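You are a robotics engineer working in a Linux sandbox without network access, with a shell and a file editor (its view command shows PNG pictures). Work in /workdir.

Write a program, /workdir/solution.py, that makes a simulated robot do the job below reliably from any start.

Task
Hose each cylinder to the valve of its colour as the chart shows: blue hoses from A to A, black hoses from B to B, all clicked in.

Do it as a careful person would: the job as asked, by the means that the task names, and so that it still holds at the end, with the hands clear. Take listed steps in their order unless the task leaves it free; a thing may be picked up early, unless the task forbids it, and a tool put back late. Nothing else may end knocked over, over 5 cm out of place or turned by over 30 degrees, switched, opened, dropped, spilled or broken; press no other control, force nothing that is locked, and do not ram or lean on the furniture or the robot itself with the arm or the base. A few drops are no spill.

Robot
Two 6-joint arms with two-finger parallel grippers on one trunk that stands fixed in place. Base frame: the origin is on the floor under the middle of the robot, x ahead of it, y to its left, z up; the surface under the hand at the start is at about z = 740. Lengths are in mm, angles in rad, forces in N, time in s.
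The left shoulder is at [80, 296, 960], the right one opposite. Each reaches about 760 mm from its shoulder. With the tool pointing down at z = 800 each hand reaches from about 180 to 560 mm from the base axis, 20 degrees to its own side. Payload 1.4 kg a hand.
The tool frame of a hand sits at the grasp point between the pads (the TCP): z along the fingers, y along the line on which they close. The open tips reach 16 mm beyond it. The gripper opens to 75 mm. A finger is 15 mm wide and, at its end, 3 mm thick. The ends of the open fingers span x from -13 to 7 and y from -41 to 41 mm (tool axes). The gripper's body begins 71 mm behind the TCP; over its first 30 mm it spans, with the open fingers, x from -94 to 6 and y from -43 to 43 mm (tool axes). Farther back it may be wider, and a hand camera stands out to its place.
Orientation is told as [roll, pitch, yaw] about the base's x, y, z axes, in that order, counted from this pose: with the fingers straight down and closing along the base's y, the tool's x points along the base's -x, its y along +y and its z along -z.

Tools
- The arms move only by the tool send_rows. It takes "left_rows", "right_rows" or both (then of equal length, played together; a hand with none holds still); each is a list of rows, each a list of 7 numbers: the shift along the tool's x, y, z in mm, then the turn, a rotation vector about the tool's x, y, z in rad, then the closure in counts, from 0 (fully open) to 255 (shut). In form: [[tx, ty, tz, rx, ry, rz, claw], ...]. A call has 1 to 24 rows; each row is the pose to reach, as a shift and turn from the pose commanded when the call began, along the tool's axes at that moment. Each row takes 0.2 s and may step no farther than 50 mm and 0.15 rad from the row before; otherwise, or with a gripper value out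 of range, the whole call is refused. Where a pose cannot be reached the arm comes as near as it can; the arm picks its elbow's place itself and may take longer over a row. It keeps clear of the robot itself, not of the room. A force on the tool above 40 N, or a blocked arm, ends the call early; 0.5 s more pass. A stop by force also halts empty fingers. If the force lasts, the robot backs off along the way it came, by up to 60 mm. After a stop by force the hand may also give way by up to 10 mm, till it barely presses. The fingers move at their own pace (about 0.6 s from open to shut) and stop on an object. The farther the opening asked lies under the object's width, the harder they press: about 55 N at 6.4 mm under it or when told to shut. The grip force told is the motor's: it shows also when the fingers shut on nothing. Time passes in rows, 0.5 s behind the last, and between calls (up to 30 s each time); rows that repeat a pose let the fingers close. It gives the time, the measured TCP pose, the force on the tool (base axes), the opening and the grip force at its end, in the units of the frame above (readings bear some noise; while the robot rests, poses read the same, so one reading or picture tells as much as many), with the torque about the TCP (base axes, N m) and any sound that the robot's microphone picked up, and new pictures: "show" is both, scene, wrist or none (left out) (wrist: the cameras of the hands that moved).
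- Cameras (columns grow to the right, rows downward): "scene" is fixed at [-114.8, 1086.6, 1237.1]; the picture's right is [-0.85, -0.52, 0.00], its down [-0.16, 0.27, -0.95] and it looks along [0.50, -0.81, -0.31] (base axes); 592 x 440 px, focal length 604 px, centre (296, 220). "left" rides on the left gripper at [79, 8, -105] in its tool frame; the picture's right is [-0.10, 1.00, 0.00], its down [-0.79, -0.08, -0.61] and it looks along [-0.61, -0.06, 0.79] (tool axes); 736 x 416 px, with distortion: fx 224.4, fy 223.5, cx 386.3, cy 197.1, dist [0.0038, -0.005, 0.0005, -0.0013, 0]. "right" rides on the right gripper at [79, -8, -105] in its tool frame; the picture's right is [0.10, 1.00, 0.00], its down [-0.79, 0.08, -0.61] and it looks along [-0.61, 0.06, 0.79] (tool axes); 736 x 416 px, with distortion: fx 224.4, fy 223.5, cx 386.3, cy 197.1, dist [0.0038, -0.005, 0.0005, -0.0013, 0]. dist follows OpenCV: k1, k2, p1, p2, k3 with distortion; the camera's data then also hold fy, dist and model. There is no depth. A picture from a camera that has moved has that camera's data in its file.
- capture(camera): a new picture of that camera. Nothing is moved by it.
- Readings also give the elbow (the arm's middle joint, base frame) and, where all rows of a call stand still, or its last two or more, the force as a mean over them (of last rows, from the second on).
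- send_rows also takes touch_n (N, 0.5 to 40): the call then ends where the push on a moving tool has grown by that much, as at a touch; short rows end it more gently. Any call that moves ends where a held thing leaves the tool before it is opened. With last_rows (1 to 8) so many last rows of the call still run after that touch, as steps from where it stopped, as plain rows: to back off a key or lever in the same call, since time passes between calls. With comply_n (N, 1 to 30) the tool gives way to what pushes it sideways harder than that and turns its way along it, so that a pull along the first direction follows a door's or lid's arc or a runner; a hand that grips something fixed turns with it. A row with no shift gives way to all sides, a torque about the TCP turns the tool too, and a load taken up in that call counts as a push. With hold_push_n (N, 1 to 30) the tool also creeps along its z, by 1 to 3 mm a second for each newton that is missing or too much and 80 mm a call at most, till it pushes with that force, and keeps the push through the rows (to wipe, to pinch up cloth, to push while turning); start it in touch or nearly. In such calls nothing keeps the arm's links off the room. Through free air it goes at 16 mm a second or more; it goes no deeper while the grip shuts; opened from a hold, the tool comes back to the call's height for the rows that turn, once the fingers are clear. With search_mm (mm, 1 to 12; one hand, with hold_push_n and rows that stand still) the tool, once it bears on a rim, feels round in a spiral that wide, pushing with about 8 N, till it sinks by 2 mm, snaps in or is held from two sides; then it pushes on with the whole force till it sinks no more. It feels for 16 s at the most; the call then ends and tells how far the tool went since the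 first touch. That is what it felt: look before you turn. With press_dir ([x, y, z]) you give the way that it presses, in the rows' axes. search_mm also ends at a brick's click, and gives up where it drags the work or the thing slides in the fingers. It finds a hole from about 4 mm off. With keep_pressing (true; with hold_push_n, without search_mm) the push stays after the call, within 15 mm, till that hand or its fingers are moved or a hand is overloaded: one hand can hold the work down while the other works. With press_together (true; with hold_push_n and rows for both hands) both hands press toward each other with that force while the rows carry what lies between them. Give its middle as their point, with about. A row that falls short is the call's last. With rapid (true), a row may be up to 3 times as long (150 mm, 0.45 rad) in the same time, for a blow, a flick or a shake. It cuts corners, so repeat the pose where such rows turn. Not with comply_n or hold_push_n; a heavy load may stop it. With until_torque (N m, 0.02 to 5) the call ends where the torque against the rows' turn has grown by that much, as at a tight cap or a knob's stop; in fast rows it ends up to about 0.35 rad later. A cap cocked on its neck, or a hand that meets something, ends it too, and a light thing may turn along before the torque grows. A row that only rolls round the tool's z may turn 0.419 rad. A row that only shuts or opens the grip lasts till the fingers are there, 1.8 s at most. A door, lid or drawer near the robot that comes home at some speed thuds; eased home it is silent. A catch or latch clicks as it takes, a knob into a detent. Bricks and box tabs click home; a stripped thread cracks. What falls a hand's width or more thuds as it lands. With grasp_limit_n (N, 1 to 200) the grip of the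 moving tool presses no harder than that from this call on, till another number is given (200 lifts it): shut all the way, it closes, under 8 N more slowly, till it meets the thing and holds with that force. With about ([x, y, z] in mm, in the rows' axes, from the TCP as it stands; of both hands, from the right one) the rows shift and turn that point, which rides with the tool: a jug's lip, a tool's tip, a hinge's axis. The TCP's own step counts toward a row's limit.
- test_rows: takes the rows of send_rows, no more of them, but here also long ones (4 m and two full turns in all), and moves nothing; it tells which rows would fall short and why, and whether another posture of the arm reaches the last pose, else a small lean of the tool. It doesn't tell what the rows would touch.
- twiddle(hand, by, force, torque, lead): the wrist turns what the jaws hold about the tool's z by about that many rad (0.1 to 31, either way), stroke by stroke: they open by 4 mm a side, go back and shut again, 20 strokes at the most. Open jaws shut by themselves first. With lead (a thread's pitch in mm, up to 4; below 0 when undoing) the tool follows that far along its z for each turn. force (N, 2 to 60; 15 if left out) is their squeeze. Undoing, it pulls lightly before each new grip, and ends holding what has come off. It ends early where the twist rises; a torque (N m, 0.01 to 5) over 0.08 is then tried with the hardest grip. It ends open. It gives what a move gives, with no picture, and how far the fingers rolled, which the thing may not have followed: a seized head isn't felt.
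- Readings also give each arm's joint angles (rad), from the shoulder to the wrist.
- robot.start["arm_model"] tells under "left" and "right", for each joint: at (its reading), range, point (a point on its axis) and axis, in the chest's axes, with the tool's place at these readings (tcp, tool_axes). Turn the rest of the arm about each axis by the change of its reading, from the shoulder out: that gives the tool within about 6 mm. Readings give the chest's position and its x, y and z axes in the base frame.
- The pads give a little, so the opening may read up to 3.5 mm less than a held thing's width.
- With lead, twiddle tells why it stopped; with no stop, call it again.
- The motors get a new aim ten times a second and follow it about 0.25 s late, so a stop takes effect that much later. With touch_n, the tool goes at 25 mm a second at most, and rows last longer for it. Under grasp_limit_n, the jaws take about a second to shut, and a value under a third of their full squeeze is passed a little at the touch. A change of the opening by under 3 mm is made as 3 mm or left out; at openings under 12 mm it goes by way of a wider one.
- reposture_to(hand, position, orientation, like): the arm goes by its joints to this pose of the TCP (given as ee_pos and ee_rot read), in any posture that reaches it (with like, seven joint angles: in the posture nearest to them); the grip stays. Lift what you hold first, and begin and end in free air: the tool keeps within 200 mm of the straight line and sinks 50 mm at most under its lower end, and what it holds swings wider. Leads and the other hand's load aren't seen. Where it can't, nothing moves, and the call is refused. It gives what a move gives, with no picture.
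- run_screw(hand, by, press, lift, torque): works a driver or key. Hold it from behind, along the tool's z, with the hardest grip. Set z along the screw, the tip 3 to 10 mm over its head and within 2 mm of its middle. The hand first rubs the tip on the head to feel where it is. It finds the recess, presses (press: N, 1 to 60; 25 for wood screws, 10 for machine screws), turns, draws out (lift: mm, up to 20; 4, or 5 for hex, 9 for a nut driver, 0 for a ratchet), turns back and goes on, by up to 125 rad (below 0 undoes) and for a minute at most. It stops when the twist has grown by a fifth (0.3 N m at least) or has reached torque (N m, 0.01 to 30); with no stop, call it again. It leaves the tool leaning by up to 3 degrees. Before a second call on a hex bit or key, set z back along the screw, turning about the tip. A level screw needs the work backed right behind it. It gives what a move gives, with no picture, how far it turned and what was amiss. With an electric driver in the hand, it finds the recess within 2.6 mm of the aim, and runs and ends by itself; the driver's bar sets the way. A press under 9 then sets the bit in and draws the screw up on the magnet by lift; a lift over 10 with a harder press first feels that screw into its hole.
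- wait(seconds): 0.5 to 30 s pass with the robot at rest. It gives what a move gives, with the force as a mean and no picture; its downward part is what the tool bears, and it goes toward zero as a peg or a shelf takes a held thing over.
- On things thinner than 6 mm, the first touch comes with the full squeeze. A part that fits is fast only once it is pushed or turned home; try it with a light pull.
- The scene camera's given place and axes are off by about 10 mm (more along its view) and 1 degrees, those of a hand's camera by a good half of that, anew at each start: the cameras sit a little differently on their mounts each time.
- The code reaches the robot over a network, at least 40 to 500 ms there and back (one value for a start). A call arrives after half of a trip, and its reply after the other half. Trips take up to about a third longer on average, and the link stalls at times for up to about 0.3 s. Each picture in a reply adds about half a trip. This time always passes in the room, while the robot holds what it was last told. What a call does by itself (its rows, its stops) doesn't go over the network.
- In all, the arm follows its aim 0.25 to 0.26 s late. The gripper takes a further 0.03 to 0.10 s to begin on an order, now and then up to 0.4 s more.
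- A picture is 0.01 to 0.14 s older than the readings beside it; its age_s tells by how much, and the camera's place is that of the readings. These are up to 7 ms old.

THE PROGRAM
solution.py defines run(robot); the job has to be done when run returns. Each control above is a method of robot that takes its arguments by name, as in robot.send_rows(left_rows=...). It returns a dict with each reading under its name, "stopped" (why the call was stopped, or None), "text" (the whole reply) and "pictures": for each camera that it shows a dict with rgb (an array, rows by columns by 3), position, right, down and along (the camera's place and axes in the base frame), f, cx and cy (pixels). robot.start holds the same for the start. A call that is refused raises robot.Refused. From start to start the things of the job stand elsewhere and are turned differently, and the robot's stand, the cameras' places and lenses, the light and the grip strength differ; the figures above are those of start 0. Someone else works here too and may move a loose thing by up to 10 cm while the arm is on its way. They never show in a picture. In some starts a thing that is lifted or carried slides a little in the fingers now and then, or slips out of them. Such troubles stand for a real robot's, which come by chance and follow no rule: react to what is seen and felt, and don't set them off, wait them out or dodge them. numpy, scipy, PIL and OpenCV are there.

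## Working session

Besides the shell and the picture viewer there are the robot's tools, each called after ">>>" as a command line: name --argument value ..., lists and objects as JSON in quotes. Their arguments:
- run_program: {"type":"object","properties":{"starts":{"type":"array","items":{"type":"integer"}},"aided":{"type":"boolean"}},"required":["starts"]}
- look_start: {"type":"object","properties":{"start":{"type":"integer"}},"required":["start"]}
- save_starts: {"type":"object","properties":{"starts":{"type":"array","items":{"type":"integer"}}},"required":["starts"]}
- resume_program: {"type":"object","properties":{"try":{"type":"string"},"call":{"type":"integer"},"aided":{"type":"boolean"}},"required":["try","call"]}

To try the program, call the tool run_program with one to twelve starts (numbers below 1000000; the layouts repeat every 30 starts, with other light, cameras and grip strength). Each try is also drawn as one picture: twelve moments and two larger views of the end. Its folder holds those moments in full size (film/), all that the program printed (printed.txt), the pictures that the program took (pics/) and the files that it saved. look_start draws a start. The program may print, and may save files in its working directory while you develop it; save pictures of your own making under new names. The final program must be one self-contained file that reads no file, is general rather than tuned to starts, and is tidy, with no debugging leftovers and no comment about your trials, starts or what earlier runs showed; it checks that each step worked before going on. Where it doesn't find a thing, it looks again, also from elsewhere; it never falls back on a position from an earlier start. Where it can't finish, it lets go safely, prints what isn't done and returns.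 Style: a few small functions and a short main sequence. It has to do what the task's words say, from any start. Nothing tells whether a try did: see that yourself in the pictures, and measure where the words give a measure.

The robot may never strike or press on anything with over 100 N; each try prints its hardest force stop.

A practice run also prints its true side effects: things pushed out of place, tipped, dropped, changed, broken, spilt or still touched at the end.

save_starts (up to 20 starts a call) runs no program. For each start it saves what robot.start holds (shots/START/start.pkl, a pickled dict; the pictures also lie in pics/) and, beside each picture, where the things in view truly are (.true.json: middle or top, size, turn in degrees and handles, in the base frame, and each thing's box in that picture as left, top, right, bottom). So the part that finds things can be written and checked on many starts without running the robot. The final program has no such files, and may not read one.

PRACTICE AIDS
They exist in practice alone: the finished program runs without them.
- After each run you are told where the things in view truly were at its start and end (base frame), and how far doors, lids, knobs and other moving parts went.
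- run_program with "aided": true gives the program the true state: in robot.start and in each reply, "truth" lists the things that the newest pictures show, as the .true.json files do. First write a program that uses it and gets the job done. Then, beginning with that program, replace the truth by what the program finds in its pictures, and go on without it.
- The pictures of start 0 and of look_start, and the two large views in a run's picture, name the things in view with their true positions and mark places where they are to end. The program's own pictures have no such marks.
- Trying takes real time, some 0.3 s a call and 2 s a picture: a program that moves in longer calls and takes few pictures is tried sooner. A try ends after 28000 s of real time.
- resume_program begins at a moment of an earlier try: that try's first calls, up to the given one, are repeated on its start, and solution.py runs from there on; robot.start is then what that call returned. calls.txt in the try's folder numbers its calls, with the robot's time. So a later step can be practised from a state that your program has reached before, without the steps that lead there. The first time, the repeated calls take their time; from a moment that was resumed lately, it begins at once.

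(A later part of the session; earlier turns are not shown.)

```bash
cd /workdir/dev; cat a_geom.py b_kin.py c_arm.py
```

```text
import re
from contextlib import suppress
from itertools import permutations

import cv2
import numpy as np
from scipy.spatial.transform import Rotation

UP = np.array([0.0, 0.0, 1.0])
DOWN = np.diag([-1.0, 1.0, -1.0, 1.0])


# ---------------------------------------------------------------- geometry

def unit(v):
    v = np.asarray(v, float)
    return v / np.maximum(np.linalg.norm(v, axis=-1, keepdims=True), 1e-9)


def norm(v):
    return np.linalg.norm(v, axis=-1)


def wrap(angle):
    return (angle + np.pi) % (2 * np.pi) - np.pi


def pose(R=np.eye(3), p=(0, 0, 0)):
    """Homogeneous transform(s) from rotation matrices and positions."""
    R, p = np.asarray(R, float), np.asarray(p, float)
    T = np.zeros(np.broadcast_shapes(R.shape[:-2], p.shape[:-1]) + (4, 4))
    T[..., :3, :3], T[..., :3, 3], T[..., 3, 3] = R, p, 1
    return T


def shift(*p):
    return pose(p=p if len(p) == 3 else p[0])


def turn(axis, angle):
    """Rotation(s) about the x, y or z axis (0, 1, 2)."""
    angle = np.asarray(angle, float)
    T = pose(p=np.zeros(angle.shape + (3,)))
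    i, j = (axis + 1) % 3, (axis + 2) % 3
    T[..., i, i] = T[..., j, j] = np.cos(angle)
    T[..., j, i], T[..., i, j] = np.sin(angle), -np.sin(angle)
    return T


def twist(v):
    """Transform from a shift v[:3] and a rotation vector v[3:]."""
    return pose(cv2.Rodrigues(np.array(v[3:6], float))[0], v[:3])


def untwist(T):
    return np.r_[T[:3, 3], Rotation.from_matrix(T[:3, :3]).as_rotvec()]


def inv(T):
    return np.linalg.inv(T)


def apply(T, points):
    return np.asarray(points, float) @ np.swapaxes(T[..., :3, :3], -1, -2) + (
        T[..., None, :3, 3] if T.ndim > 2 else T[:3, 3])


def aim(p, yaw=0.0, lean=0.0):
    """Tool at p, its camera behind it as seen along yaw, the fingers leaning forward by lean."""
    return shift(p) @ turn(2, yaw) @ turn(1, -np.asarray(lean)) @ DOWN


def between(A, B, step=40.0, angle=0.12):
    """Poses on the straight way from A (left out) to B."""
    d = untwist(inv(A) @ B)
    n = int(max(norm(d[:3]) / step, norm(d[3:]) / angle)) + 1
    return [A @ twist(d * k / n) for k in range(1, n + 1)]


def choices(*values):
    """All combinations of the values, as one array for each."""
    return [g.ravel() for g in np.meshgrid(*values)]


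def fit(residual, x, rounds=6, soft=2.0, eps=1e-4):
    """Robust Gauss-Newton; the residuals are in standard deviations."""
    x = np.array(x, float)
    for _ in range(rounds):
        r = residual(x)
        J = np.stack([(residual(x + eps * e) - r) / eps for e in np.eye(len(x))], 1)
        w = np.ones(len(r))
        for _ in range(4):
            d = np.linalg.lstsq(J * w[:, None], -r * w, rcond=None)[0]
            w = (1 + ((r + J @ d) / soft) ** 2) ** -0.5
        x += d
        if np.abs(J @ d).max() < 0.02:
            break
    return x


class View:
    """A picture and the pose T of its camera."""

    def __init__(self, picture, T):
        self.rgb, self.T = picture["rgb"].astype(np.float32), T
        self.K = np.array([[picture["f"], 0, picture["cx"] - 0.5],
                           [0, picture.get("fy", picture["f"]), picture["cy"] - 0.5], [0, 0, 1]])
        self.dist = np.array(picture.get("dist", np.zeros(5)), float)
        self.size = np.array(self.rgb.shape[1::-1])

    def pixel(self, c):
        """Pixels of points given in the camera's axes."""
        x, y = np.moveaxis(c[..., :2] / np.maximum(c[..., 2:], 1e-3), -1, 0)
        r2 = np.minimum(x * x + y * y, 5.0)
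        k1, k2, p1, p2, k3 = self.dist
        g = 1 + r2 * (k1 + r2 * (k2 + r2 * k3))
        u = x * g + 2 * p1 * x * y + p2 * (r2 + 2 * x * x)
        v = y * g + 2 * p2 * x * y + p1 * (r2 + 2 * y * y)
        return np.stack([u, v], -1) * np.diag(self.K)[:2] + self.K[:2, 2]

    def project(self, points, T=None):
        return self.pixel(apply(inv(self.T if T is None else T), points))

    def inside(self, px, rim=0):
        return ((px >= rim) & (px <= self.size - 1 - rim)).all(-1)

    def rays(self, px):
        n = cv2.undistortPoints(np.array(px, float).reshape(-1, 1, 2), self.K, self.dist)[:, 0]
        return unit(np.c_[n, np.ones(len(n))] @ self.T[:3, :3].T)

    def hit(self, px, z):
        d = self.rays(px)
        return self.T[:3, 3] + d * (z - self.T[2, 3]) / d[:, 2:]

    def sample(self, points, image=None):
        return sample(self.rgb if image is None else image, self.project(points))


def blur(image, sigma):
    return cv2.GaussianBlur(image, (0, 0), sigma)


def sample(image, px):
    """Bilinear values of an image at an array of pixels; zero outside it."""
    flat = np.clip(px, -9, 9999).reshape(-1, 2).astype(np.float32)
    grid = np.resize(flat, (-(-len(flat) // 1024), 1024, 2))
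    out = cv2.remap(image, grid, None, cv2.INTER_LINEAR).reshape((-1,) + image.shape[2:])
    return out[:len(flat)].reshape(px.shape[:-1] + image.shape[2:])


# ---------------------------------------------------------------- kinematics

SHOULDER_OUT, UPPER_ARM, FOREARM, WRIST = 20.0, 264.0, 252.24, 74.0
FLANGE = shift(-44.0, 0, -166.3) @ DOWN
STIFFNESS = np.array([80, 80, 80, 10, 10, 10]) * 1000.0  # of the joints, N mm per rad
LIMITS = np.array([[-2.5, 2.5], [-1.53, 2.05], [-1.5, 1.24], [-2.86, 0.2], [-1.53, 1.53], [-2.05, 2.05]])


def frames(base, q):
    """Frames at the shoulder, the elbow, the two wrist joints and the tool."""
    q = np.moveaxis(np.asarray(q, float), -1, 0)
    shoulder = shift(base) @ turn(2, q[0]) @ shift(SHOULDER_OUT, 0, 0) @ turn(1, q[1])
    elbow = shoulder @ shift(0, 0, UPPER_ARM) @ turn(1, q[2])
    wrist = elbow @ shift(FOREARM, 0, 0) @ turn(1, q[3])
    hand = wrist @ shift(0, 0, -WRIST) @ turn(0, q[4]) @ turn(2, q[5])
    return shoulder, elbow, wrist, hand, hand @ FLANGE


def joints(base, T):
    """Joint angles for tool pose(s); the farther out of reach, the more the elbow comes out beyond its limit."""
    hand = shift(-base) @ T @ inv(FLANGE)
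    heading = np.arctan2(hand[..., 1, 3], hand[..., 0, 3])
    M = turn(2, -heading) @ hand
    pitch = np.arctan2(M[..., 0, 2], M[..., 2, 2])
    r = M[..., 0, 3] - SHOULDER_OUT + WRIST * np.sin(pitch)
    z = M[..., 2, 3] + WRIST * np.cos(pitch)
    stretch = (r * r + z * z - UPPER_ARM ** 2 - FOREARM ** 2) / (2 * UPPER_ARM * FOREARM)
    bend = np.arccos(np.clip(stretch, -1, 1))
    lift = np.arctan2(r, z) - np.arctan2(FOREARM * np.sin(bend), UPPER_ARM + FOREARM * np.cos(bend))
    elbow = bend - np.pi / 2
    return np.stack([heading, lift, elbow - 2 * np.maximum(stretch - 1, 0), pitch - lift - elbow,
                     -np.arcsin(np.clip(M[..., 1, 2], -1, 1)), np.arctan2(M[..., 1, 0], M[..., 1, 1])], -1)


def shaken(q, strokes):
    """Joint angles that swing about q, less and less, and end there: that shakes the friction out.

    A straight arm would read the swings as a great force, so it swings less."""
    swings = np.linspace(0.010, 0.003, strokes) * (-1) ** np.arange(strokes)
    return q + np.r_[swings, 0][:, None] * np.clip((q[2] + np.pi / 2) / 0.6, 0.3, 1)


def slack(q):
    """How far the joint nearest to a limit is from it."""
    return np.minimum(q - LIMITS[:, 0], LIMITS[:, 1] - q).min(-1)


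# Balls (x, y, z, radius) that cover an arm, in the frames of the elbow, the wrist and the tool.
ELBOW_BALLS = np.array([[115, 0, 0, 48], [185, 0, 0, 48]])
WRIST_BALLS = np.array([[0, 0, 0, 48], [0, 0, -70, 35], [36, 0, -70, 35], [73, 0, -70, 35]])
TOOL_BALLS = np.array([[-44, 0, -166, 35], [-44, 0, -120, 38], [-75, 30, -85, 20], [-75, -30, -85, 20],
                       [-15, 30, -85, 20], [-15, -30, -85, 20], [-85, 40, -62, 8], [-85, -40, -62, 8],
                       [-20, 0, -35, 26], [0, 0, 0, 14], [45, 0, -122, 10], [90, 0, -116, 18]])
RADII = np.r_[ELBOW_BALLS, WRIST_BALLS, TOOL_BALLS][:, 3]


class Box:
    """An obstacle between two corners, which are given in the frame T."""

    def __init__(self, low, high, T=np.eye(4)):
        self.low, self.high, self.into = low, high, inv(T)

    def gap(self, points):
        c = apply(self.into, points)
        return norm(c - np.clip(c, self.low, self.high))


TRUNK = [Box([-500, -500, 700], [157, 500, 930]), Box([20, 250, 900], [125, 345, 1010]), Box([20, -345, 900], [125, -250, 1010])]


class Mishap(Exception):
    """A step did not work."""


class Arm:
    """One arm; poses are true ones, as far as the calibration knows them."""

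    def __init__(self, robot, side):
        self.robot, self.side, self.other = robot, side, None
        self.sign = 1 if side == "left" else -1
        self.base = np.array(robot.start["arm_model"][side]["point"][0]) * [1, 1, 0] + robot.start["chest position"]
        self.error = np.zeros(12)  # six joint offsets, then the camera's shift and turn on its mount
        self.claw, self.grip = 0, None
        self.note(robot.start)
        self.command = self.read
        picture = robot.start["pictures"][side]
        axes = Rotation.from_matrix(np.transpose([picture[k] for k in ("right", "down", "along")]))
        self.mount = inv(self.read) @ pose(axes.as_matrix(), picture["position"])

    def note(self, reply):
        self.reply = reply
        axes = Rotation.from_euler("xyz", reply[self.side + "_ee_rot"]).as_matrix()
        self.read = pose(axes, reply[self.side + "_ee_pos"]) @ DOWN
        self.q = joints(self.base, self.read)
        self.width = reply[self.side + "_grip_width"]
        self.force = np.array(reply[self.side + "_wrist_force"])

    def tool_at(self, q, error=None):
        error = self.error if error is None else error
        return frames(self.base, q + error[:6])[-1]

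    def eye(self, error=None):
        """The camera's pose in the tool frame."""
        return twist((self.error if error is None else error)[6:]) @ self.mount

    @property
    def tool(self):
        return self.tool_at(self.q)

    def joints_for(self, T):
        return joints(self.base, T) - self.error[:6]

    def as_read(self, T):
        return frames(self.base, np.clip(self.joints_for(T), *LIMITS.T))[-1]

    def aims(self, T, tip, force):
        """What the soft joints have to be told so that they hold pose(s) T while the tip exerts a force."""
        q = self.joints_for(T)
        work = (self.tool_at(q[..., None, :] + 1e-4 * np.eye(7, 6)) @ tip)[..., :3, 3] @ force
        return q + (work[..., :6] - work[..., 6:]) / 1e-4 / STIFFNESS

    def heading(self, p):
        return np.arctan2(p[1] - self.base[1], p[0] - self.base[0])

    def balls(self, T):
        elbow, wrist = frames(self.base, np.clip(joints(self.base, T), *LIMITS.T))[1:3]
        return np.concatenate([apply(elbow, ELBOW_BALLS[:, :3]), apply(wrist, WRIST_BALLS[:, :3]), apply(T, TOOL_BALLS[:, :3])], -2)

    def room(self, T, boxes=(), other=None):
        """Millimetres left at pose(s) T to the other arm, the trunk and the boxes; a joint limit counts alike."""
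        mine, theirs = self.balls(T), self.other.balls(self.other.tool if other is None else other)
        gaps = [(norm(mine[..., None, :] - theirs) - RADII).min(-1)]
        gaps += [box.gap(mine) for box in (*TRUNK, *boxes)]
        return np.minimum((np.min(gaps, 0) - RADII).min(-1), 200 * slack(self.joints_for(T)))

    def view(self):
        return View(self.robot.capture(camera=self.side)["pictures"][self.side], self.tool @ self.eye())

    def line(self, *goals, step=40.0, angle=0.12):
        poses = [self.command]
        for T in goals:
            poses += between(poses[-1], self.as_read(T), step, angle)
        return poses[1:] + poses[-1:]

    def move(self, *goals, step=40.0):
        """Straight moves through the goals."""
        drive({self: self.line(*goals, step=step)})

    def arc(self, stops):
        """Poses through the stops along which all joints turn evenly."""
        q = np.clip(self.joints_for(np.array(stops)), *LIMITS.T)
        return self.tool_at(np.concatenate([np.linspace(a, b, int(abs(b - a).max() * 150) + 2) for a, b in zip(q, q[1:])]))

    def stay(self):
        """A move that is cut short leaves the commanded pose in doubt; this sets it to what the arm reads."""
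        position, orientation, like = (self.reply[self.side + name] for name in ("_ee_pos", "_ee_rot", "_joint angles"))
        self.command = self.read
        with suppress(self.robot.Refused):
            self.robot.reposture_to(hand=self.side, position=position, orientation=orientation, like=like)
            dbg('  stay', self.side) #dbg

    def travel(self, goal, boxes, step=35.0):
        """Goes to a far pose, over the top where the direct way has too little room."""
        start, best = self.tool, None
        enough = min(25, *self.room(np.array([start, goal]), boxes) - 3)
        for a, b in ((0, 0), (50, 0), (0, 50), (50, 50), (110, 50), (50, 110), (110, 110), (170, 110), (110, 170)):
            path = self.arc([start, shift(0, 0, a) @ start, shift(0, 0, b) @ goal, goal])
            room = min(self.room(path[::4], boxes).min(), enough)
            if best is None or room > best[0]:
                best = room, path
        if best[0] < enough: dbg('TIGHT travel', self.side, best[0], enough)
        poses = [self.command]
        for T in self.as_read(best[1]):
            d = untwist(inv(poses[-1]) @ T)
            if norm(d[:3]) > step or norm(d[3:]) > step / 300:
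                poses.append(T)
        drive({self: poses[1:] + [self.as_read(goal)] * 2})

    def best_of(self, poses, cost, boxes, least=10):
        """Index of the cheapest pose that has room, or None; each row of poses has to have room as a whole."""
        room = self.room(poses, boxes).reshape(len(poses), -1).min(1)
        cost = np.where(room > least, cost - np.minimum(room, least + 25), np.inf)
        return cost.argmin() if np.isfinite(cost.min()) else None

    def near(self, T, boxes, least=15):
        """The pose nearest to T that has room."""
        x, y, z, lean, roll = choices(*[(0, -30, 30, -60, 60, -100, 100)] * 2, (0, -25, 25, -50, 50), (0, -0.2, 0.2), (0, -0.2, 0.2))
        poses = shift(np.c_[x, y, z]) @ T @ turn(1, lean) @ turn(0, roll)
        best = self.best_of(poses, 2 * norm(np.c_[x, y, z, 200 * lean, 250 * roll]), boxes, least)
        if best is None:
            raise Mishap("the " + self.side + " hand has no room where it has to go")
        return poses[best]

    def settle(self, goal, within=0.7, tries=4):
        """Takes out what the soft joints leave between the goal and the tool."""
        for _ in range(tries):
            miss = untwist(inv(self.tool) @ goal)
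            if norm(miss[:3]) < within and norm(miss[3:]) < 0.02:
                break
            target = self.command @ twist(miss)
            drive({self: [target] * 2})

    def creep(self, goal):
        """Goes in short steps; where something holds the hand back, it gives way again. Tells whether it got there."""
        steps = len(between(self.command, self.as_read(goal), 11, 0.11))
        way = np.linspace(joints(self.base, self.command), joints(self.base, self.as_read(goal)), steps + 1)
        poses = frames(self.base, way)[-1]
        lags = [] #dbg
        for last, T in zip(poses, poses[1:]):
            drive({self: [T]})
            lags.append('%.0f/%.0f' % (norm((self.read - T)[:3, 3]), self.force[2])) #dbg
            if norm((self.read - T)[:3, 3]) > 20 or self.force[2] < -7.5:
                drive({self: [last]})
                dbg('  held', self.side, *lags)
                return False
        if max(int(l.split('/')[0]) for l in lags) > 11: dbg('  crept', self.side, *lags)
        return True

    def open(self, width):
        self.claw = int(np.clip(round(255 * (1 - width / 75)), 0, 255))
        drive({self: [self.command] * 2})


def drive(plan, pressing=False):
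    """Plays each arm's poses, as the readings count them."""
    plan = {arm: [T for A, B in zip([arm.command, *poses], poses) for T in between(A, B, 48, 0.145)]
            for arm, poses in plan.items()}
    length, arm = max(map(len, plan.values())), next(iter(plan))
    robot, both = arm.robot, (arm, arm.other)
    for start in range(0, length, 24):
        part = {arm: [poses[k * len(poses) // length] for k in range(start, min(start + 24, length))]
                for arm, poses in plan.items()}
        rows = {arm.side + "_rows": [[*map(float, untwist(inv(arm.command) @ T)), arm.claw] for T in poses]
                for arm, poses in part.items()}
        try:
            reply = robot.send_rows(**rows)
        except robot.Refused as refusal:
            raise Mishap("a move was refused: " + str(refusal))
        cut = reply["stopped"] or "out of reach" in reply["text"]
        for arm in both:
            arm.note(reply)
            if reply["stopped"] or cut and arm in part:
                arm.stay()
            elif arm in part:
                arm.command = part[arm][-1]
        for arm in both:
            if arm.grip and arm.width < 9:
                arm.grip = None
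                raise Mishap("a plug slipped out of the " + arm.side + " hand")
        if reply["stopped"] and not pressing:
            raise Mishap("a move was stopped: " + reply["stopped"])
        if cut:
            return


def make_arms(robot):
    left, right = Arm(robot, "left"), Arm(robot, "right")
    left.other, right.other = right, left
    return left, right
```

```bash
cd /workdir/dev; cat d_plate.py e_plugs.py
```

```text
# ---------------------------------------------------------------- the plate and the calibration

# Ports in the plate's frame (x away from the robot, y to its left, z = 0 on the white tops):
# for each of three rows valve A, valve B, cylinder A, cylinder B.
PORTS = np.array([[x, y, 0.0] for x in (-56, 0, 56) for y in (119, 67, -21, -116)])
PORT_IS_A = np.arange(12) % 2 == 0
PATCHES = np.array([[[x, y, 0.0] for x in (-56, 0, 56)] for y in (93, -68)])  # colours of the valves, of the cylinders
TABLE_Z, PORT_HEIGHT = 740.0, 38.0
CHART_HALF, CHART_LEAN = 212.0, np.radians(27)


def plane(half, step):
    g = np.arange(-int(half / step), int(half / step) + 1) * step
    return np.stack([*np.meshgrid(g, g, indexing="ij"), np.zeros((len(g), len(g)))], -1)


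def ring_response(red, step):
    """Correlation of a top view with a port's ring on its white ground."""
    r = norm(plane(11.5, step))
    mask = (r <= 11.5).astype(np.float32)
    ring = np.clip((r - 8.5) / max(step, 1.0) + 0.5, 0, 1)
    ring = (ring - ring[r <= 11.5].mean()) * mask

    def smear(image, kernel):
        return cv2.filter2D(image, -1, kernel.astype(np.float32), borderType=cv2.BORDER_REPLICATE)
    spread = smear(red * red, mask) - smear(red, mask) ** 2 / mask.sum()
    return smear(red, ring / np.linalg.norm(ring)) / np.sqrt(np.maximum(spread, 0) + 144 * mask.sum())


def rim_response(red, step):
    """How well the edges of a top view follow the rim of a port's ring, even where glare leaves it faint."""
    slopes, grid = np.gradient(blur(red, 1.0)), plane(11.5, step)
    strength = cv2.dilate(np.hypot(*slopes), np.ones((7, 7))) + 0.6
    rim = np.exp(-4 * (norm(grid) - 8.25) ** 2)
    return sum(cv2.filter2D(slope / strength, -1, rim * unit(grid)[..., i] / rim.sum()) for i, slope in enumerate(slopes))


def spot_ports(view):
    """Pairs ports with rings of the picture, knowing only that the plate lies crosswise on the table."""
    grid = plane(330, 1.0) + [450, 30, TABLE_Z + PORT_HEIGHT]
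    top = view.sample(grid)
    score = ring_response(top[..., 0], 1.0)
    peaks = (score == cv2.dilate(score, np.ones((15, 15)))) & (score > 0.6)
    colour = cv2.blur(top, (11, 11))[peaks]
    found, model = grid[peaks] @ [1, 1j, 0], PORTS @ [1, 1j, 0]
    unlike = PORT_IS_A[:, None] != (colour[:, 2] > 1.5 * colour[:, 0] + 10)
    pairs = np.argwhere(~unlike)
    best, best_gaps = 0, np.full((12, 1), 99)
    for a, i in pairs:
        for b, j in pairs[pairs[:, 0] > a]:
            k = (found[j] - found[i]) / (model[b] - model[a])
            if 0.8 < abs(k) < 1.25 and abs(np.angle(k)) < 0.7:
                gaps = abs((found[i] + k * (model - model[a]))[:, None] - found) + 99 * unlike
                votes = np.maximum(0, 1 - (gaps.min(1) / 10) ** 2).sum()
                if votes > best:
                    best, best_gaps = votes, gaps
    ports = np.flatnonzero(best_gaps.min(1) < 10)
    return ports, view.project(grid[peaks][best_gaps.argmin(1)[ports]]) if len(ports) else None


def trace_ports(view, T, reach=4.0, step=0.4, half_hidden=None):
    """Exact pixels of the free ports, sought near where a camera at T (plate frame) would see them."""
    patch, k = plane(11.5 + reach, step), int(reach / step)
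    ports, pixels = [], []
    for i, port in enumerate(PORTS):
        px = view.project(patch + port, T)
        if unit(T[:3, 3] - port)[2] < 0.2 or not view.inside(px).all():
            continue
        red = sample(view.rgb[..., 0], px)
        white, n = np.percentile(red, 75), len(patch) // 2
        s = rim_response(red, step) if i == half_hidden else ring_response(np.clip(red, 0.45 * white, white), step)
        s = s[n - k:n + k + 1, n - k:n + k + 1]
        a, b = np.unravel_index(s.argmax(), s.shape)
        if s[a, b] > (0.45 if i == half_hidden else 0.8) and 0 < min(a, b) and max(a, b) < 2 * k:
            off = [peak_offset(*s[a - 1:a + 2, b]) + a - k, peak_offset(*s[a, b - 1:b + 2]) + b - k, 0]
            ports.append(i)
            pixels.append(view.project(port + step * np.array(off), T))
    return np.array(ports, int), np.array(pixels).reshape(-1, 2)


def peak_offset(a, b, c):
    return (c - a) / (2 * (2 * b - a - c) + 1e-9)


def camera_from_ports(view, T, ports, pixels, mm=20.0, rad=0.1):
    """The camera's pose (plate frame) that fits the pixels, within about mm and rad of T."""
    def residual(x):
        return np.r_[(view.project(PORTS[ports], T @ twist(x)) - pixels).ravel() / 0.12, x[:3] / mm, x[3:] / rad]
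    return T @ twist(fit(residual, np.zeros(6)))


def arch(hose, sway=0.0):
    """Points of a hose that joins two ports, in the plate's frame; its top may be swayed sideways."""
    a, b = PORTS[list(hose)]
    t = np.linspace(0.08, np.pi - 0.08, 32)[:, None]
    top = (222 - 0.4 * norm(a - b)) * UP + sway * np.sin(t) * unit(np.cross(UP, a - b))
    return (a + b) / 2 + np.cos(t) * (a - b) / 2 + top * np.sin(t) ** 0.7


class Plate:
    def __init__(self, arms):
        self.arms, self.sightings, self.colours, self.hoses = arms, [], [], []
        self.place = np.array([450.0, 30.0, TABLE_Z + PORT_HEIGHT, 0.0])
        self.chart = shift(160, 0, -PORT_HEIGHT) @ turn(1, CHART_LEAN)

    @property
    def T(self):
        return shift(self.place[:3]) @ turn(2, self.place[3])

    @property
    def solid(self):
        """Boxes round the table, the blocks on the plate and the chart behind it."""
        return [Box([-230, -900, -99], [900, 900, -PORT_HEIGHT], self.T), Box([-76, -150, -40], [76, 185, 0], self.T),
                Box([-8, -CHART_HALF - 12, 0], [200, CHART_HALF + 12, 330], self.T @ self.chart)]

    @property
    def boxes(self):
        """The same, and boxes round the hoses that are plugged in."""
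        return self.solid + [Box(arch(hose).min(0) - 12, arch(hose).max(0) + [12, 12, 0], self.T) for hose in self.hoses]

    def find_chart(self):
        """Places the chart where its foot and its sides stand out bright."""
        x, y, yaw = choices(np.arange(150, 261, 6), np.arange(-160, 161, 10), np.arange(-3, 4) * 0.05)
        charts = shift(np.c_[x, y, 0 * x - PORT_HEIGHT]) @ turn(2, yaw) @ turn(1, CHART_LEAN)
        rims = [[[0, y, inward] for y in range(-190, 191, 38)] + [[0, s * (CHART_HALF - inward), z] for s in (-1, 1) for z in range(15, 160, 36)]
                for inward in (7, -7)]
        contrast = -x / 50
        for _, _, T, view in self.sightings:
            c = np.array([apply(inv(T) @ charts, rim) for rim in rims])
            inner, outer = sample(np.log(blur(view.rgb[..., 0], 2) + 10), view.pixel(c))
            contrast += (np.clip(inner - outer, -0.5, 0.8) * in_the_open(c).all(0)).sum(-1)
        self.chart = charts[contrast.argmax()]
        dbg('chart', self.chart[:3, 3], np.degrees(yaw[contrast.argmax()]), contrast.max())

    def sight(self, arm, view):
        """Finds the plate in a picture; keeps the camera's pose for the calibration, and the blocks' colours."""
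        T = inv(self.T) @ view.T
        known = sum(s[0] is arm for s in self.sightings) > 2
        ports, pixels = trace_ports(view, T, 9.0, 0.6) if known else spot_ports(view)
        for _ in range(3):
            if len(ports) < (5 if known else 7) or len(set(ports // 4)) < (2 if known else 3):
                return False
            T = camera_from_ports(view, T, ports, pixels, 200, 0.5)
            ports, pixels = trace_ports(view, T)
        self.sightings.append((arm, arm.q, T, view))
        rgb = sample(blur(view.rgb, 1.0), view.project(PATCHES, T)) + 5
        self.colours.append(np.where(in_the_open(apply(inv(T), PATCHES))[..., None], unit(rgb), np.nan))
        self.calibrate()
        return True

    def wanted(self):
        """The hoses of the chart, each as its port on a valve and its port on the cylinder of the same colour."""
        valves, cylinders = np.nanmedian(self.colours, 0)
        dbg('colours', valves.round(2).tolist(), cylinders.round(2).tolist())
        rows = min(permutations(range(3)), key=lambda rows: norm(valves - cylinders[list(rows)]).sum())
        if not norm(valves - cylinders[list(rows)]).max() < 0.25:
            raise Mishap("the colours of the valves and the cylinders could not be matched")
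        return [(4 * valve + b, 4 * cylinder + 2 + b) for valve, cylinder in enumerate(rows) for b in (0, 1)]

    def calibrate(self):
        """Fits the plate's place, the joints' offsets and the cameras' mounts to all sightings."""
        spread = np.r_[0.02, 0.015, 0.02, 0.04, 0.03, 0.05, 6, 6, 6, 0.01, 0.01, 0.01]

        def residual(x):
            out = [[(x[2] - TABLE_Z - PORT_HEIGHT) / 0.5]]
            for arm, error in zip(self.arms, x[4:].reshape(2, 12)):
                out.append(error / spread)
                mine = [s for s in self.sightings if s[0] is arm]
                if mine:
                    seen = shift(x[:3]) @ turn(2, x[3]) @ np.array([s[2] for s in mine])
                    D = inv(seen) @ arm.tool_at(np.array([s[1] for s in mine]), error) @ arm.eye(error)
                    out += [D[:, :3, 3].ravel() / 0.8, D[:, [2, 0, 1], [1, 2, 0]].ravel() / 0.0035]
            return np.concatenate(out)
        x = fit(residual, np.r_[self.place, self.arms[0].error, self.arms[1].error])
        self.place, self.arms[0].error, self.arms[1].error = x[:4], x[4:16], x[16:]
        self.rms=np.sqrt(np.mean(residual(x)**2)) #dbg


def park(arm, plate):
    goal = aim([250, arm.sign * 440, 960], arm.sign * 0.4)
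    if norm(arm.tool[:3, 3] - goal[:3, 3]) > 40:
        arm.travel(goal, plate.boxes)


def learn_plate(arms):
    """Each hand looks at the plate from many sides: that places the plate and calibrates the arm."""
    plate = Plate(arms)
    for arm in arms:
        park(arm, plate)
    for arm in arms:
        s = arm.sign
        for p, yaw, lean in (([370, s * 100, 960], 0, 0), ([400, s * 150, 950], -s * 0.5, 0.1), ([350, s * 40, 940], 0, 0.2),
                             ([300, s * 100, 990], 0, 0), ([450, s * 100, 990], 0, 0.1)):
            arm.travel(aim(p, yaw, lean), plate.boxes)
            if plate.sight(arm, arm.view()):
                break
        else:
            raise Mishap("the " + arm.side + " hand did not see the plate")
        for yaw, lean in ((-1.5, 0.3), (-0.6, 0.45), (0.2, 0.3), (1.0, -0.5), (1.5, -0.6), (-0.9, -0.3), (-1.6, 0.8),
                          (-1.0, 0.9), (-0.5, 0.9), (0, 0.9), (-0.7, 1.1)):
            T = over_plate(arm, plate, s * yaw, lean)
            if T is not None:
                arm.travel(T, plate.boxes)
                plate.sight(arm, arm.view())
        park(arm, plate)
    plate.find_chart()
    return plate


def over_plate(arm, plate, yaw, lean):
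    """A reachable pose of this yaw and lean whose camera has the ports in the open part of its picture."""
    spots = np.stack(np.meshgrid(np.arange(-220, 80, 20), np.arange(-260, 261, 20), [100, 130, 160, 200]), -1)
    T = aim(apply(plate.T, spots.reshape(-1, 3)), yaw, lean)
    eye = inv(plate.T) @ T @ arm.eye()
    c = apply(inv(eye), PORTS)
    seen = (in_the_open(c) & (eye[:, 2:3, 3] > 0.35 * norm(c))).sum(1)
    score = np.where(arm.room(T, plate.boxes) > 30, seen - norm(c).mean(1) / 50, -99)
    return T[score.argmax()] if score.max() > 2 else None


def in_the_open(c):
    """Whether points (camera axes) show in the part of a hand's picture that the gripper leaves free."""
    x, y = c[..., 0] / np.maximum(c[..., 2], 1), c[..., 1] / np.maximum(c[..., 2], 1)
    return (c[..., 2] > 40) & (abs(x) < 1.35) & (y > -0.75) & (y < np.maximum(-0.2, (abs(x) - 0.65) * 0.9))


# ---------------------------------------------------------------- seeing plugs

# A plug is a frame at the tip of its nipple whose x points out of the plug; its parts end at these x.
SHOULDER, HEXAGON, COLLAR = -10.0, -30.0, -38.0
TUBE, METAL, MAT = range(3)


def ramp(x, low, high):
    return np.clip((x - low) / (high - low), 0, 1).astype(np.float32)


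def materials(view, colour):
    """Per pixel, how much it looks like hose of this colour, like metal and like the green mat."""
    log = np.log(blur(view.rgb, 0.6) + 4)
    tint = log - log[..., 1:2]
    green = (abs(tint.sum(-1) + 0.55) < 0.33) & (tint.max(-1) < 0.12) & (log[..., 1] > 3.4)
    if green.sum() < 2000:
        return np.zeros_like(log)
    usual = np.median(tint[green], 0)
    tint, bright = tint - usual, log[..., 1] - np.percentile(log[..., 1][green], 60)
    mat = 1 - ramp(norm(tint) / -usual.sum(), 0.15, 0.56)
    blue, light = ramp(tint[..., 2] - tint[..., 0], 0.3, 0.9), ramp(bright + tint[..., 0], -0.25, 0.15)
    black = (1 - mat) * (1 - blue) * (1 - light)
    return np.dstack([blue if colour == "blue" else black, (1 - mat) * (1 - blue) * light, mat])


def plug_at(x, y, heading, tilt):
    """Plug(s) that touch the table, with the tip at x, y, pointing toward heading and tilted from upright."""
    z = TABLE_Z + np.maximum(2.4 * np.sin(tilt), 6.8 * np.sin(tilt) - 10 * np.cos(tilt))
    return shift(np.stack(np.broadcast_arrays(x, y, z), -1)) @ turn(2, heading) @ turn(1, np.pi / 2 - np.asarray(tilt))


def beside(view, maps, plugs, along, across):
    """The materials seen so far along the plugs and so far across them."""
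    tip, axis = plugs[..., None, :3, 3], plugs[..., None, :3, 0]
    side = unit(np.cross(axis, tip - view.T[:3, 3]))
    return sample(maps, view.project(tip + np.reshape(along, (-1, 1)) * axis + np.reshape(across, (-1, 1)) * side))


def likeness(view, maps, plugs, standing):
    """From 0 to 1: metal on the hexagon, hose behind it and the bare mat beside them; standing metal mirrors the mat."""
    def mean(along, across):
        return beside(view, maps, plugs, *np.meshgrid(along, across)).mean(-2).T
    hexagon, collar = mean([-13, -20, -27], [-4, 0, 4]), mean([-34], [-3, 0, 3])
    hose, by_hose = mean([-42, -49, -56], [0]), mean([-44, -54], [-8, 8])
    by_hexagon, ahead = mean([-15, -25], [-11, 11]), mean([-3], [-7, 7])
    tube = (collar[TUBE] + hose[TUBE]) / 2 - 0.8 * by_hose[TUBE]
    metal = (hexagon[METAL] + 1 - hexagon[MAT]) / 2 - 0.5 * (by_hexagon[METAL] + collar[METAL] + hexagon[TUBE])
    if standing:
        metal = 1 - 0.6 * hexagon[TUBE] - 0.5 * (by_hexagon[METAL] + collar[METAL])
    bare = (by_hose[MAT] + by_hexagon[MAT] + ahead[MAT]) / 3
    return np.cbrt(np.maximum(tube, 0) * np.maximum(metal, 0) * bare)


def outline(eye, rays, plug, shape=np.zeros(5)):
    """For each ray: whether it meets the plug, whether that is on the metal, and how far along and across it passes.

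    The shape holds the hose's bend, and by how much hose, hexagon and the metal's rear end seem to be wider."""
    axis, back = plug[:3, 0], eye - plug[:3, 3]
    side, cos = unit(np.cross(axis, rays)), rays @ axis
    u = (back @ axis - cos * (rays @ back)) / (1 - cos ** 2)
    v = side @ back - side @ plug[:3, 1:3] @ shape[:2] * (np.minimum(u - COLLAR, 0) / 40) ** 2
    soft = 3.2 * norm(back) / 224

    def slant(radius):
        return np.sqrt(np.maximum(radius ** 2 - v ** 2, 0)) * cos / np.sqrt(1 - cos ** 2)

    def cover(radius, rear, front, grow):
        h = abs(slant(radius))
        return np.prod(np.clip((np.array([radius - abs(v), u - rear + h, front + h - u]) + grow) / soft + 0.5, 0, 1), 0)
    parts = [cover(3, -999, SHOULDER, shape[2]), cover(5.5, COLLAR, SHOULDER, shape[2]),
             cover(7, HEXAGON, SHOULDER, shape[3]), cover(2.5, HEXAGON, -1.5, shape[3])]
    return np.max(parts, 0), np.clip((u - slant(6) - HEXAGON + shape[4]) / soft + 0.5, 0, 1), u, v


def refine_plug(views, maps, plug, prior, hose=30):
    """Fits a plug to its pictures; prior(plug) adds what else is known of it, in standard deviations."""
    pixels = []
    for view, image in zip(views, maps):
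        ends = view.project(apply(plug, [[5, 0, 0], [COLLAR - hose, 0, 0]]))
        low, high = np.clip([ends.min(0) - 25, ends.max(0) + 25], 0, view.size - 1).astype(int)
        px = np.mgrid[low[0]:high[0] + 1, low[1]:high[1] + 1].reshape(2, -1).T
        rays, seen = view.rays(px), image[px[:, 1], px[:, 0]]
        u, v = outline(view.T[:3, 3], rays, plug)[2:]
        wide = np.where(u > COLLAR - 3, 11, 7.5)
        clear = np.minimum(*(beside(view, image, plug, u, s * wide)[:, MAT] for s in (-1, 1))) > 0.7
        near = (u < 4) & (u > COLLAR - hose) & (abs(v) < wide)
        edge, joint = near & clear & ((u < HEXAGON - 4) | (plug[2, 0] > -0.5)), (abs(u - HEXAGON) < 6) & (abs(v) < 4)
        pixels.append((view.T[:3, 3], rays[near], seen[near], edge[near], joint[near]))

    def moved(x):
        return plug @ shift(HEXAGON, 0, 0) @ twist([*x[:3], 0, x[3] / 30, x[4] / 30]) @ shift(-HEXAGON, 0, 0)

    def residual(x):
        out = [prior(moved(x)), x / [8, 8, 8, 8, 8, 3, 3, 0.5, 0.5, 0.1]]
        for eye, rays, seen, edge, joint in pixels:
            whole, metal = outline(eye, rays, moved(x), x[5:])[:2]
            weight = norm(eye - plug[:3, 3]) / 224
            out += [(whole - 1 + seen[:, MAT])[edge] * weight, (metal - 1 + seen[:, TUBE])[joint] * weight]
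        return np.concatenate(out).astype(float)
    return moved(fit(residual, np.zeros(10), 8, eps=0.1))


def find_plugs(views, maps, centre, half, least, tilts=(np.pi / 2,), headings=(0, 2 * np.pi)):
    """Plugs on the table within half of centre, lying or at one of the tilts; the likeliest first, with scores."""
    soft = [blur(image, 0.8) for image in maps]
    spots, found = plane(half, 2.0).reshape(-1, 3) + [*centre[:2], 0], []
    for tilt in tilts:
        out, _, height = apply(plug_at(0, 0, 0, tilt), [-34, 0, 0])
        at = spots + height * UP
        at = at[sample(soft[0], views[0].project(at))[:, TUBE] > 0.5]
        for heading in np.arange(*headings, 0.2 / np.sin(tilt)) if len(at) else ():
            plugs = plug_at(at[:, 0] - out * np.cos(heading), at[:, 1] - out * np.sin(heading), heading, tilt)
            scores = np.mean([likeness(view, image, plugs, tilt < 1) for view, image in zip(views, soft)], 0)
            found += zip(scores[scores > least].tolist(), plugs[scores > least])
    kept = []
    for score, plug in sorted(found, key=lambda f: -f[0]):
        if all(norm((apply(inv(other) @ plug, [-30, 0, 0]) + [30, 0, 0]) / [26, 11, 11]) > 1 for _, other in kept):
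            kept.append((score, plug))
    return kept


def flat_on_table(plug):
    return [(plug[2, 3] - TABLE_Z - 6.8) / 0.1, plug[2, 0] / 0.005]


def outline_fits(view, plug, side, width):
    """How well the edges of a held plug fit the picture, for quarter millimetres up to 10 mm along it and 4 mm across."""
    u, v = np.mgrid[-50:11.1:0.25, -12:12.1:0.25]
    strip = np.log(blur(view.sample(plug[:3, 3] + u[..., None] * plug[:3, 0] + v[..., None] * side), 1.0) + 25)
    u, v, fits = u[40:-40, 16:-16], abs(v[40:-40, 16:-16]), 0
    rim, ridge = (7.5, 4) if width > 12.6 else (6.75, 0)  # held by two corners, or by two flats
    crosswise = [(-1.25, -1.25, 0, 1.5), (-9.5, -9.5, 3, 7), (-30.5, -30.5, 0, 5), (-38, -38, 3, 5.5)]
    lengthwise = [(-8.5, -2, 2.25, 2.25), (-16, -10, rim, rim), (-13, -10, ridge, ridge), (-29, -22, ridge, ridge), (-37, -31, 5.5, 5.5)]
    for axis, lines in enumerate((crosswise, lengthwise)):
        edges = np.tanh(norm(np.gradient(strip, axis=axis)) / 0.1)
        template = np.float32(sum((a <= u) & (u <= b) & (c <= v) & (v <= d) for a, b, c, d in lines))
        fits += cv2.matchTemplate(edges - blur(edges, 6), template / template.sum(), cv2.TM_CCORR)
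    return fits
```

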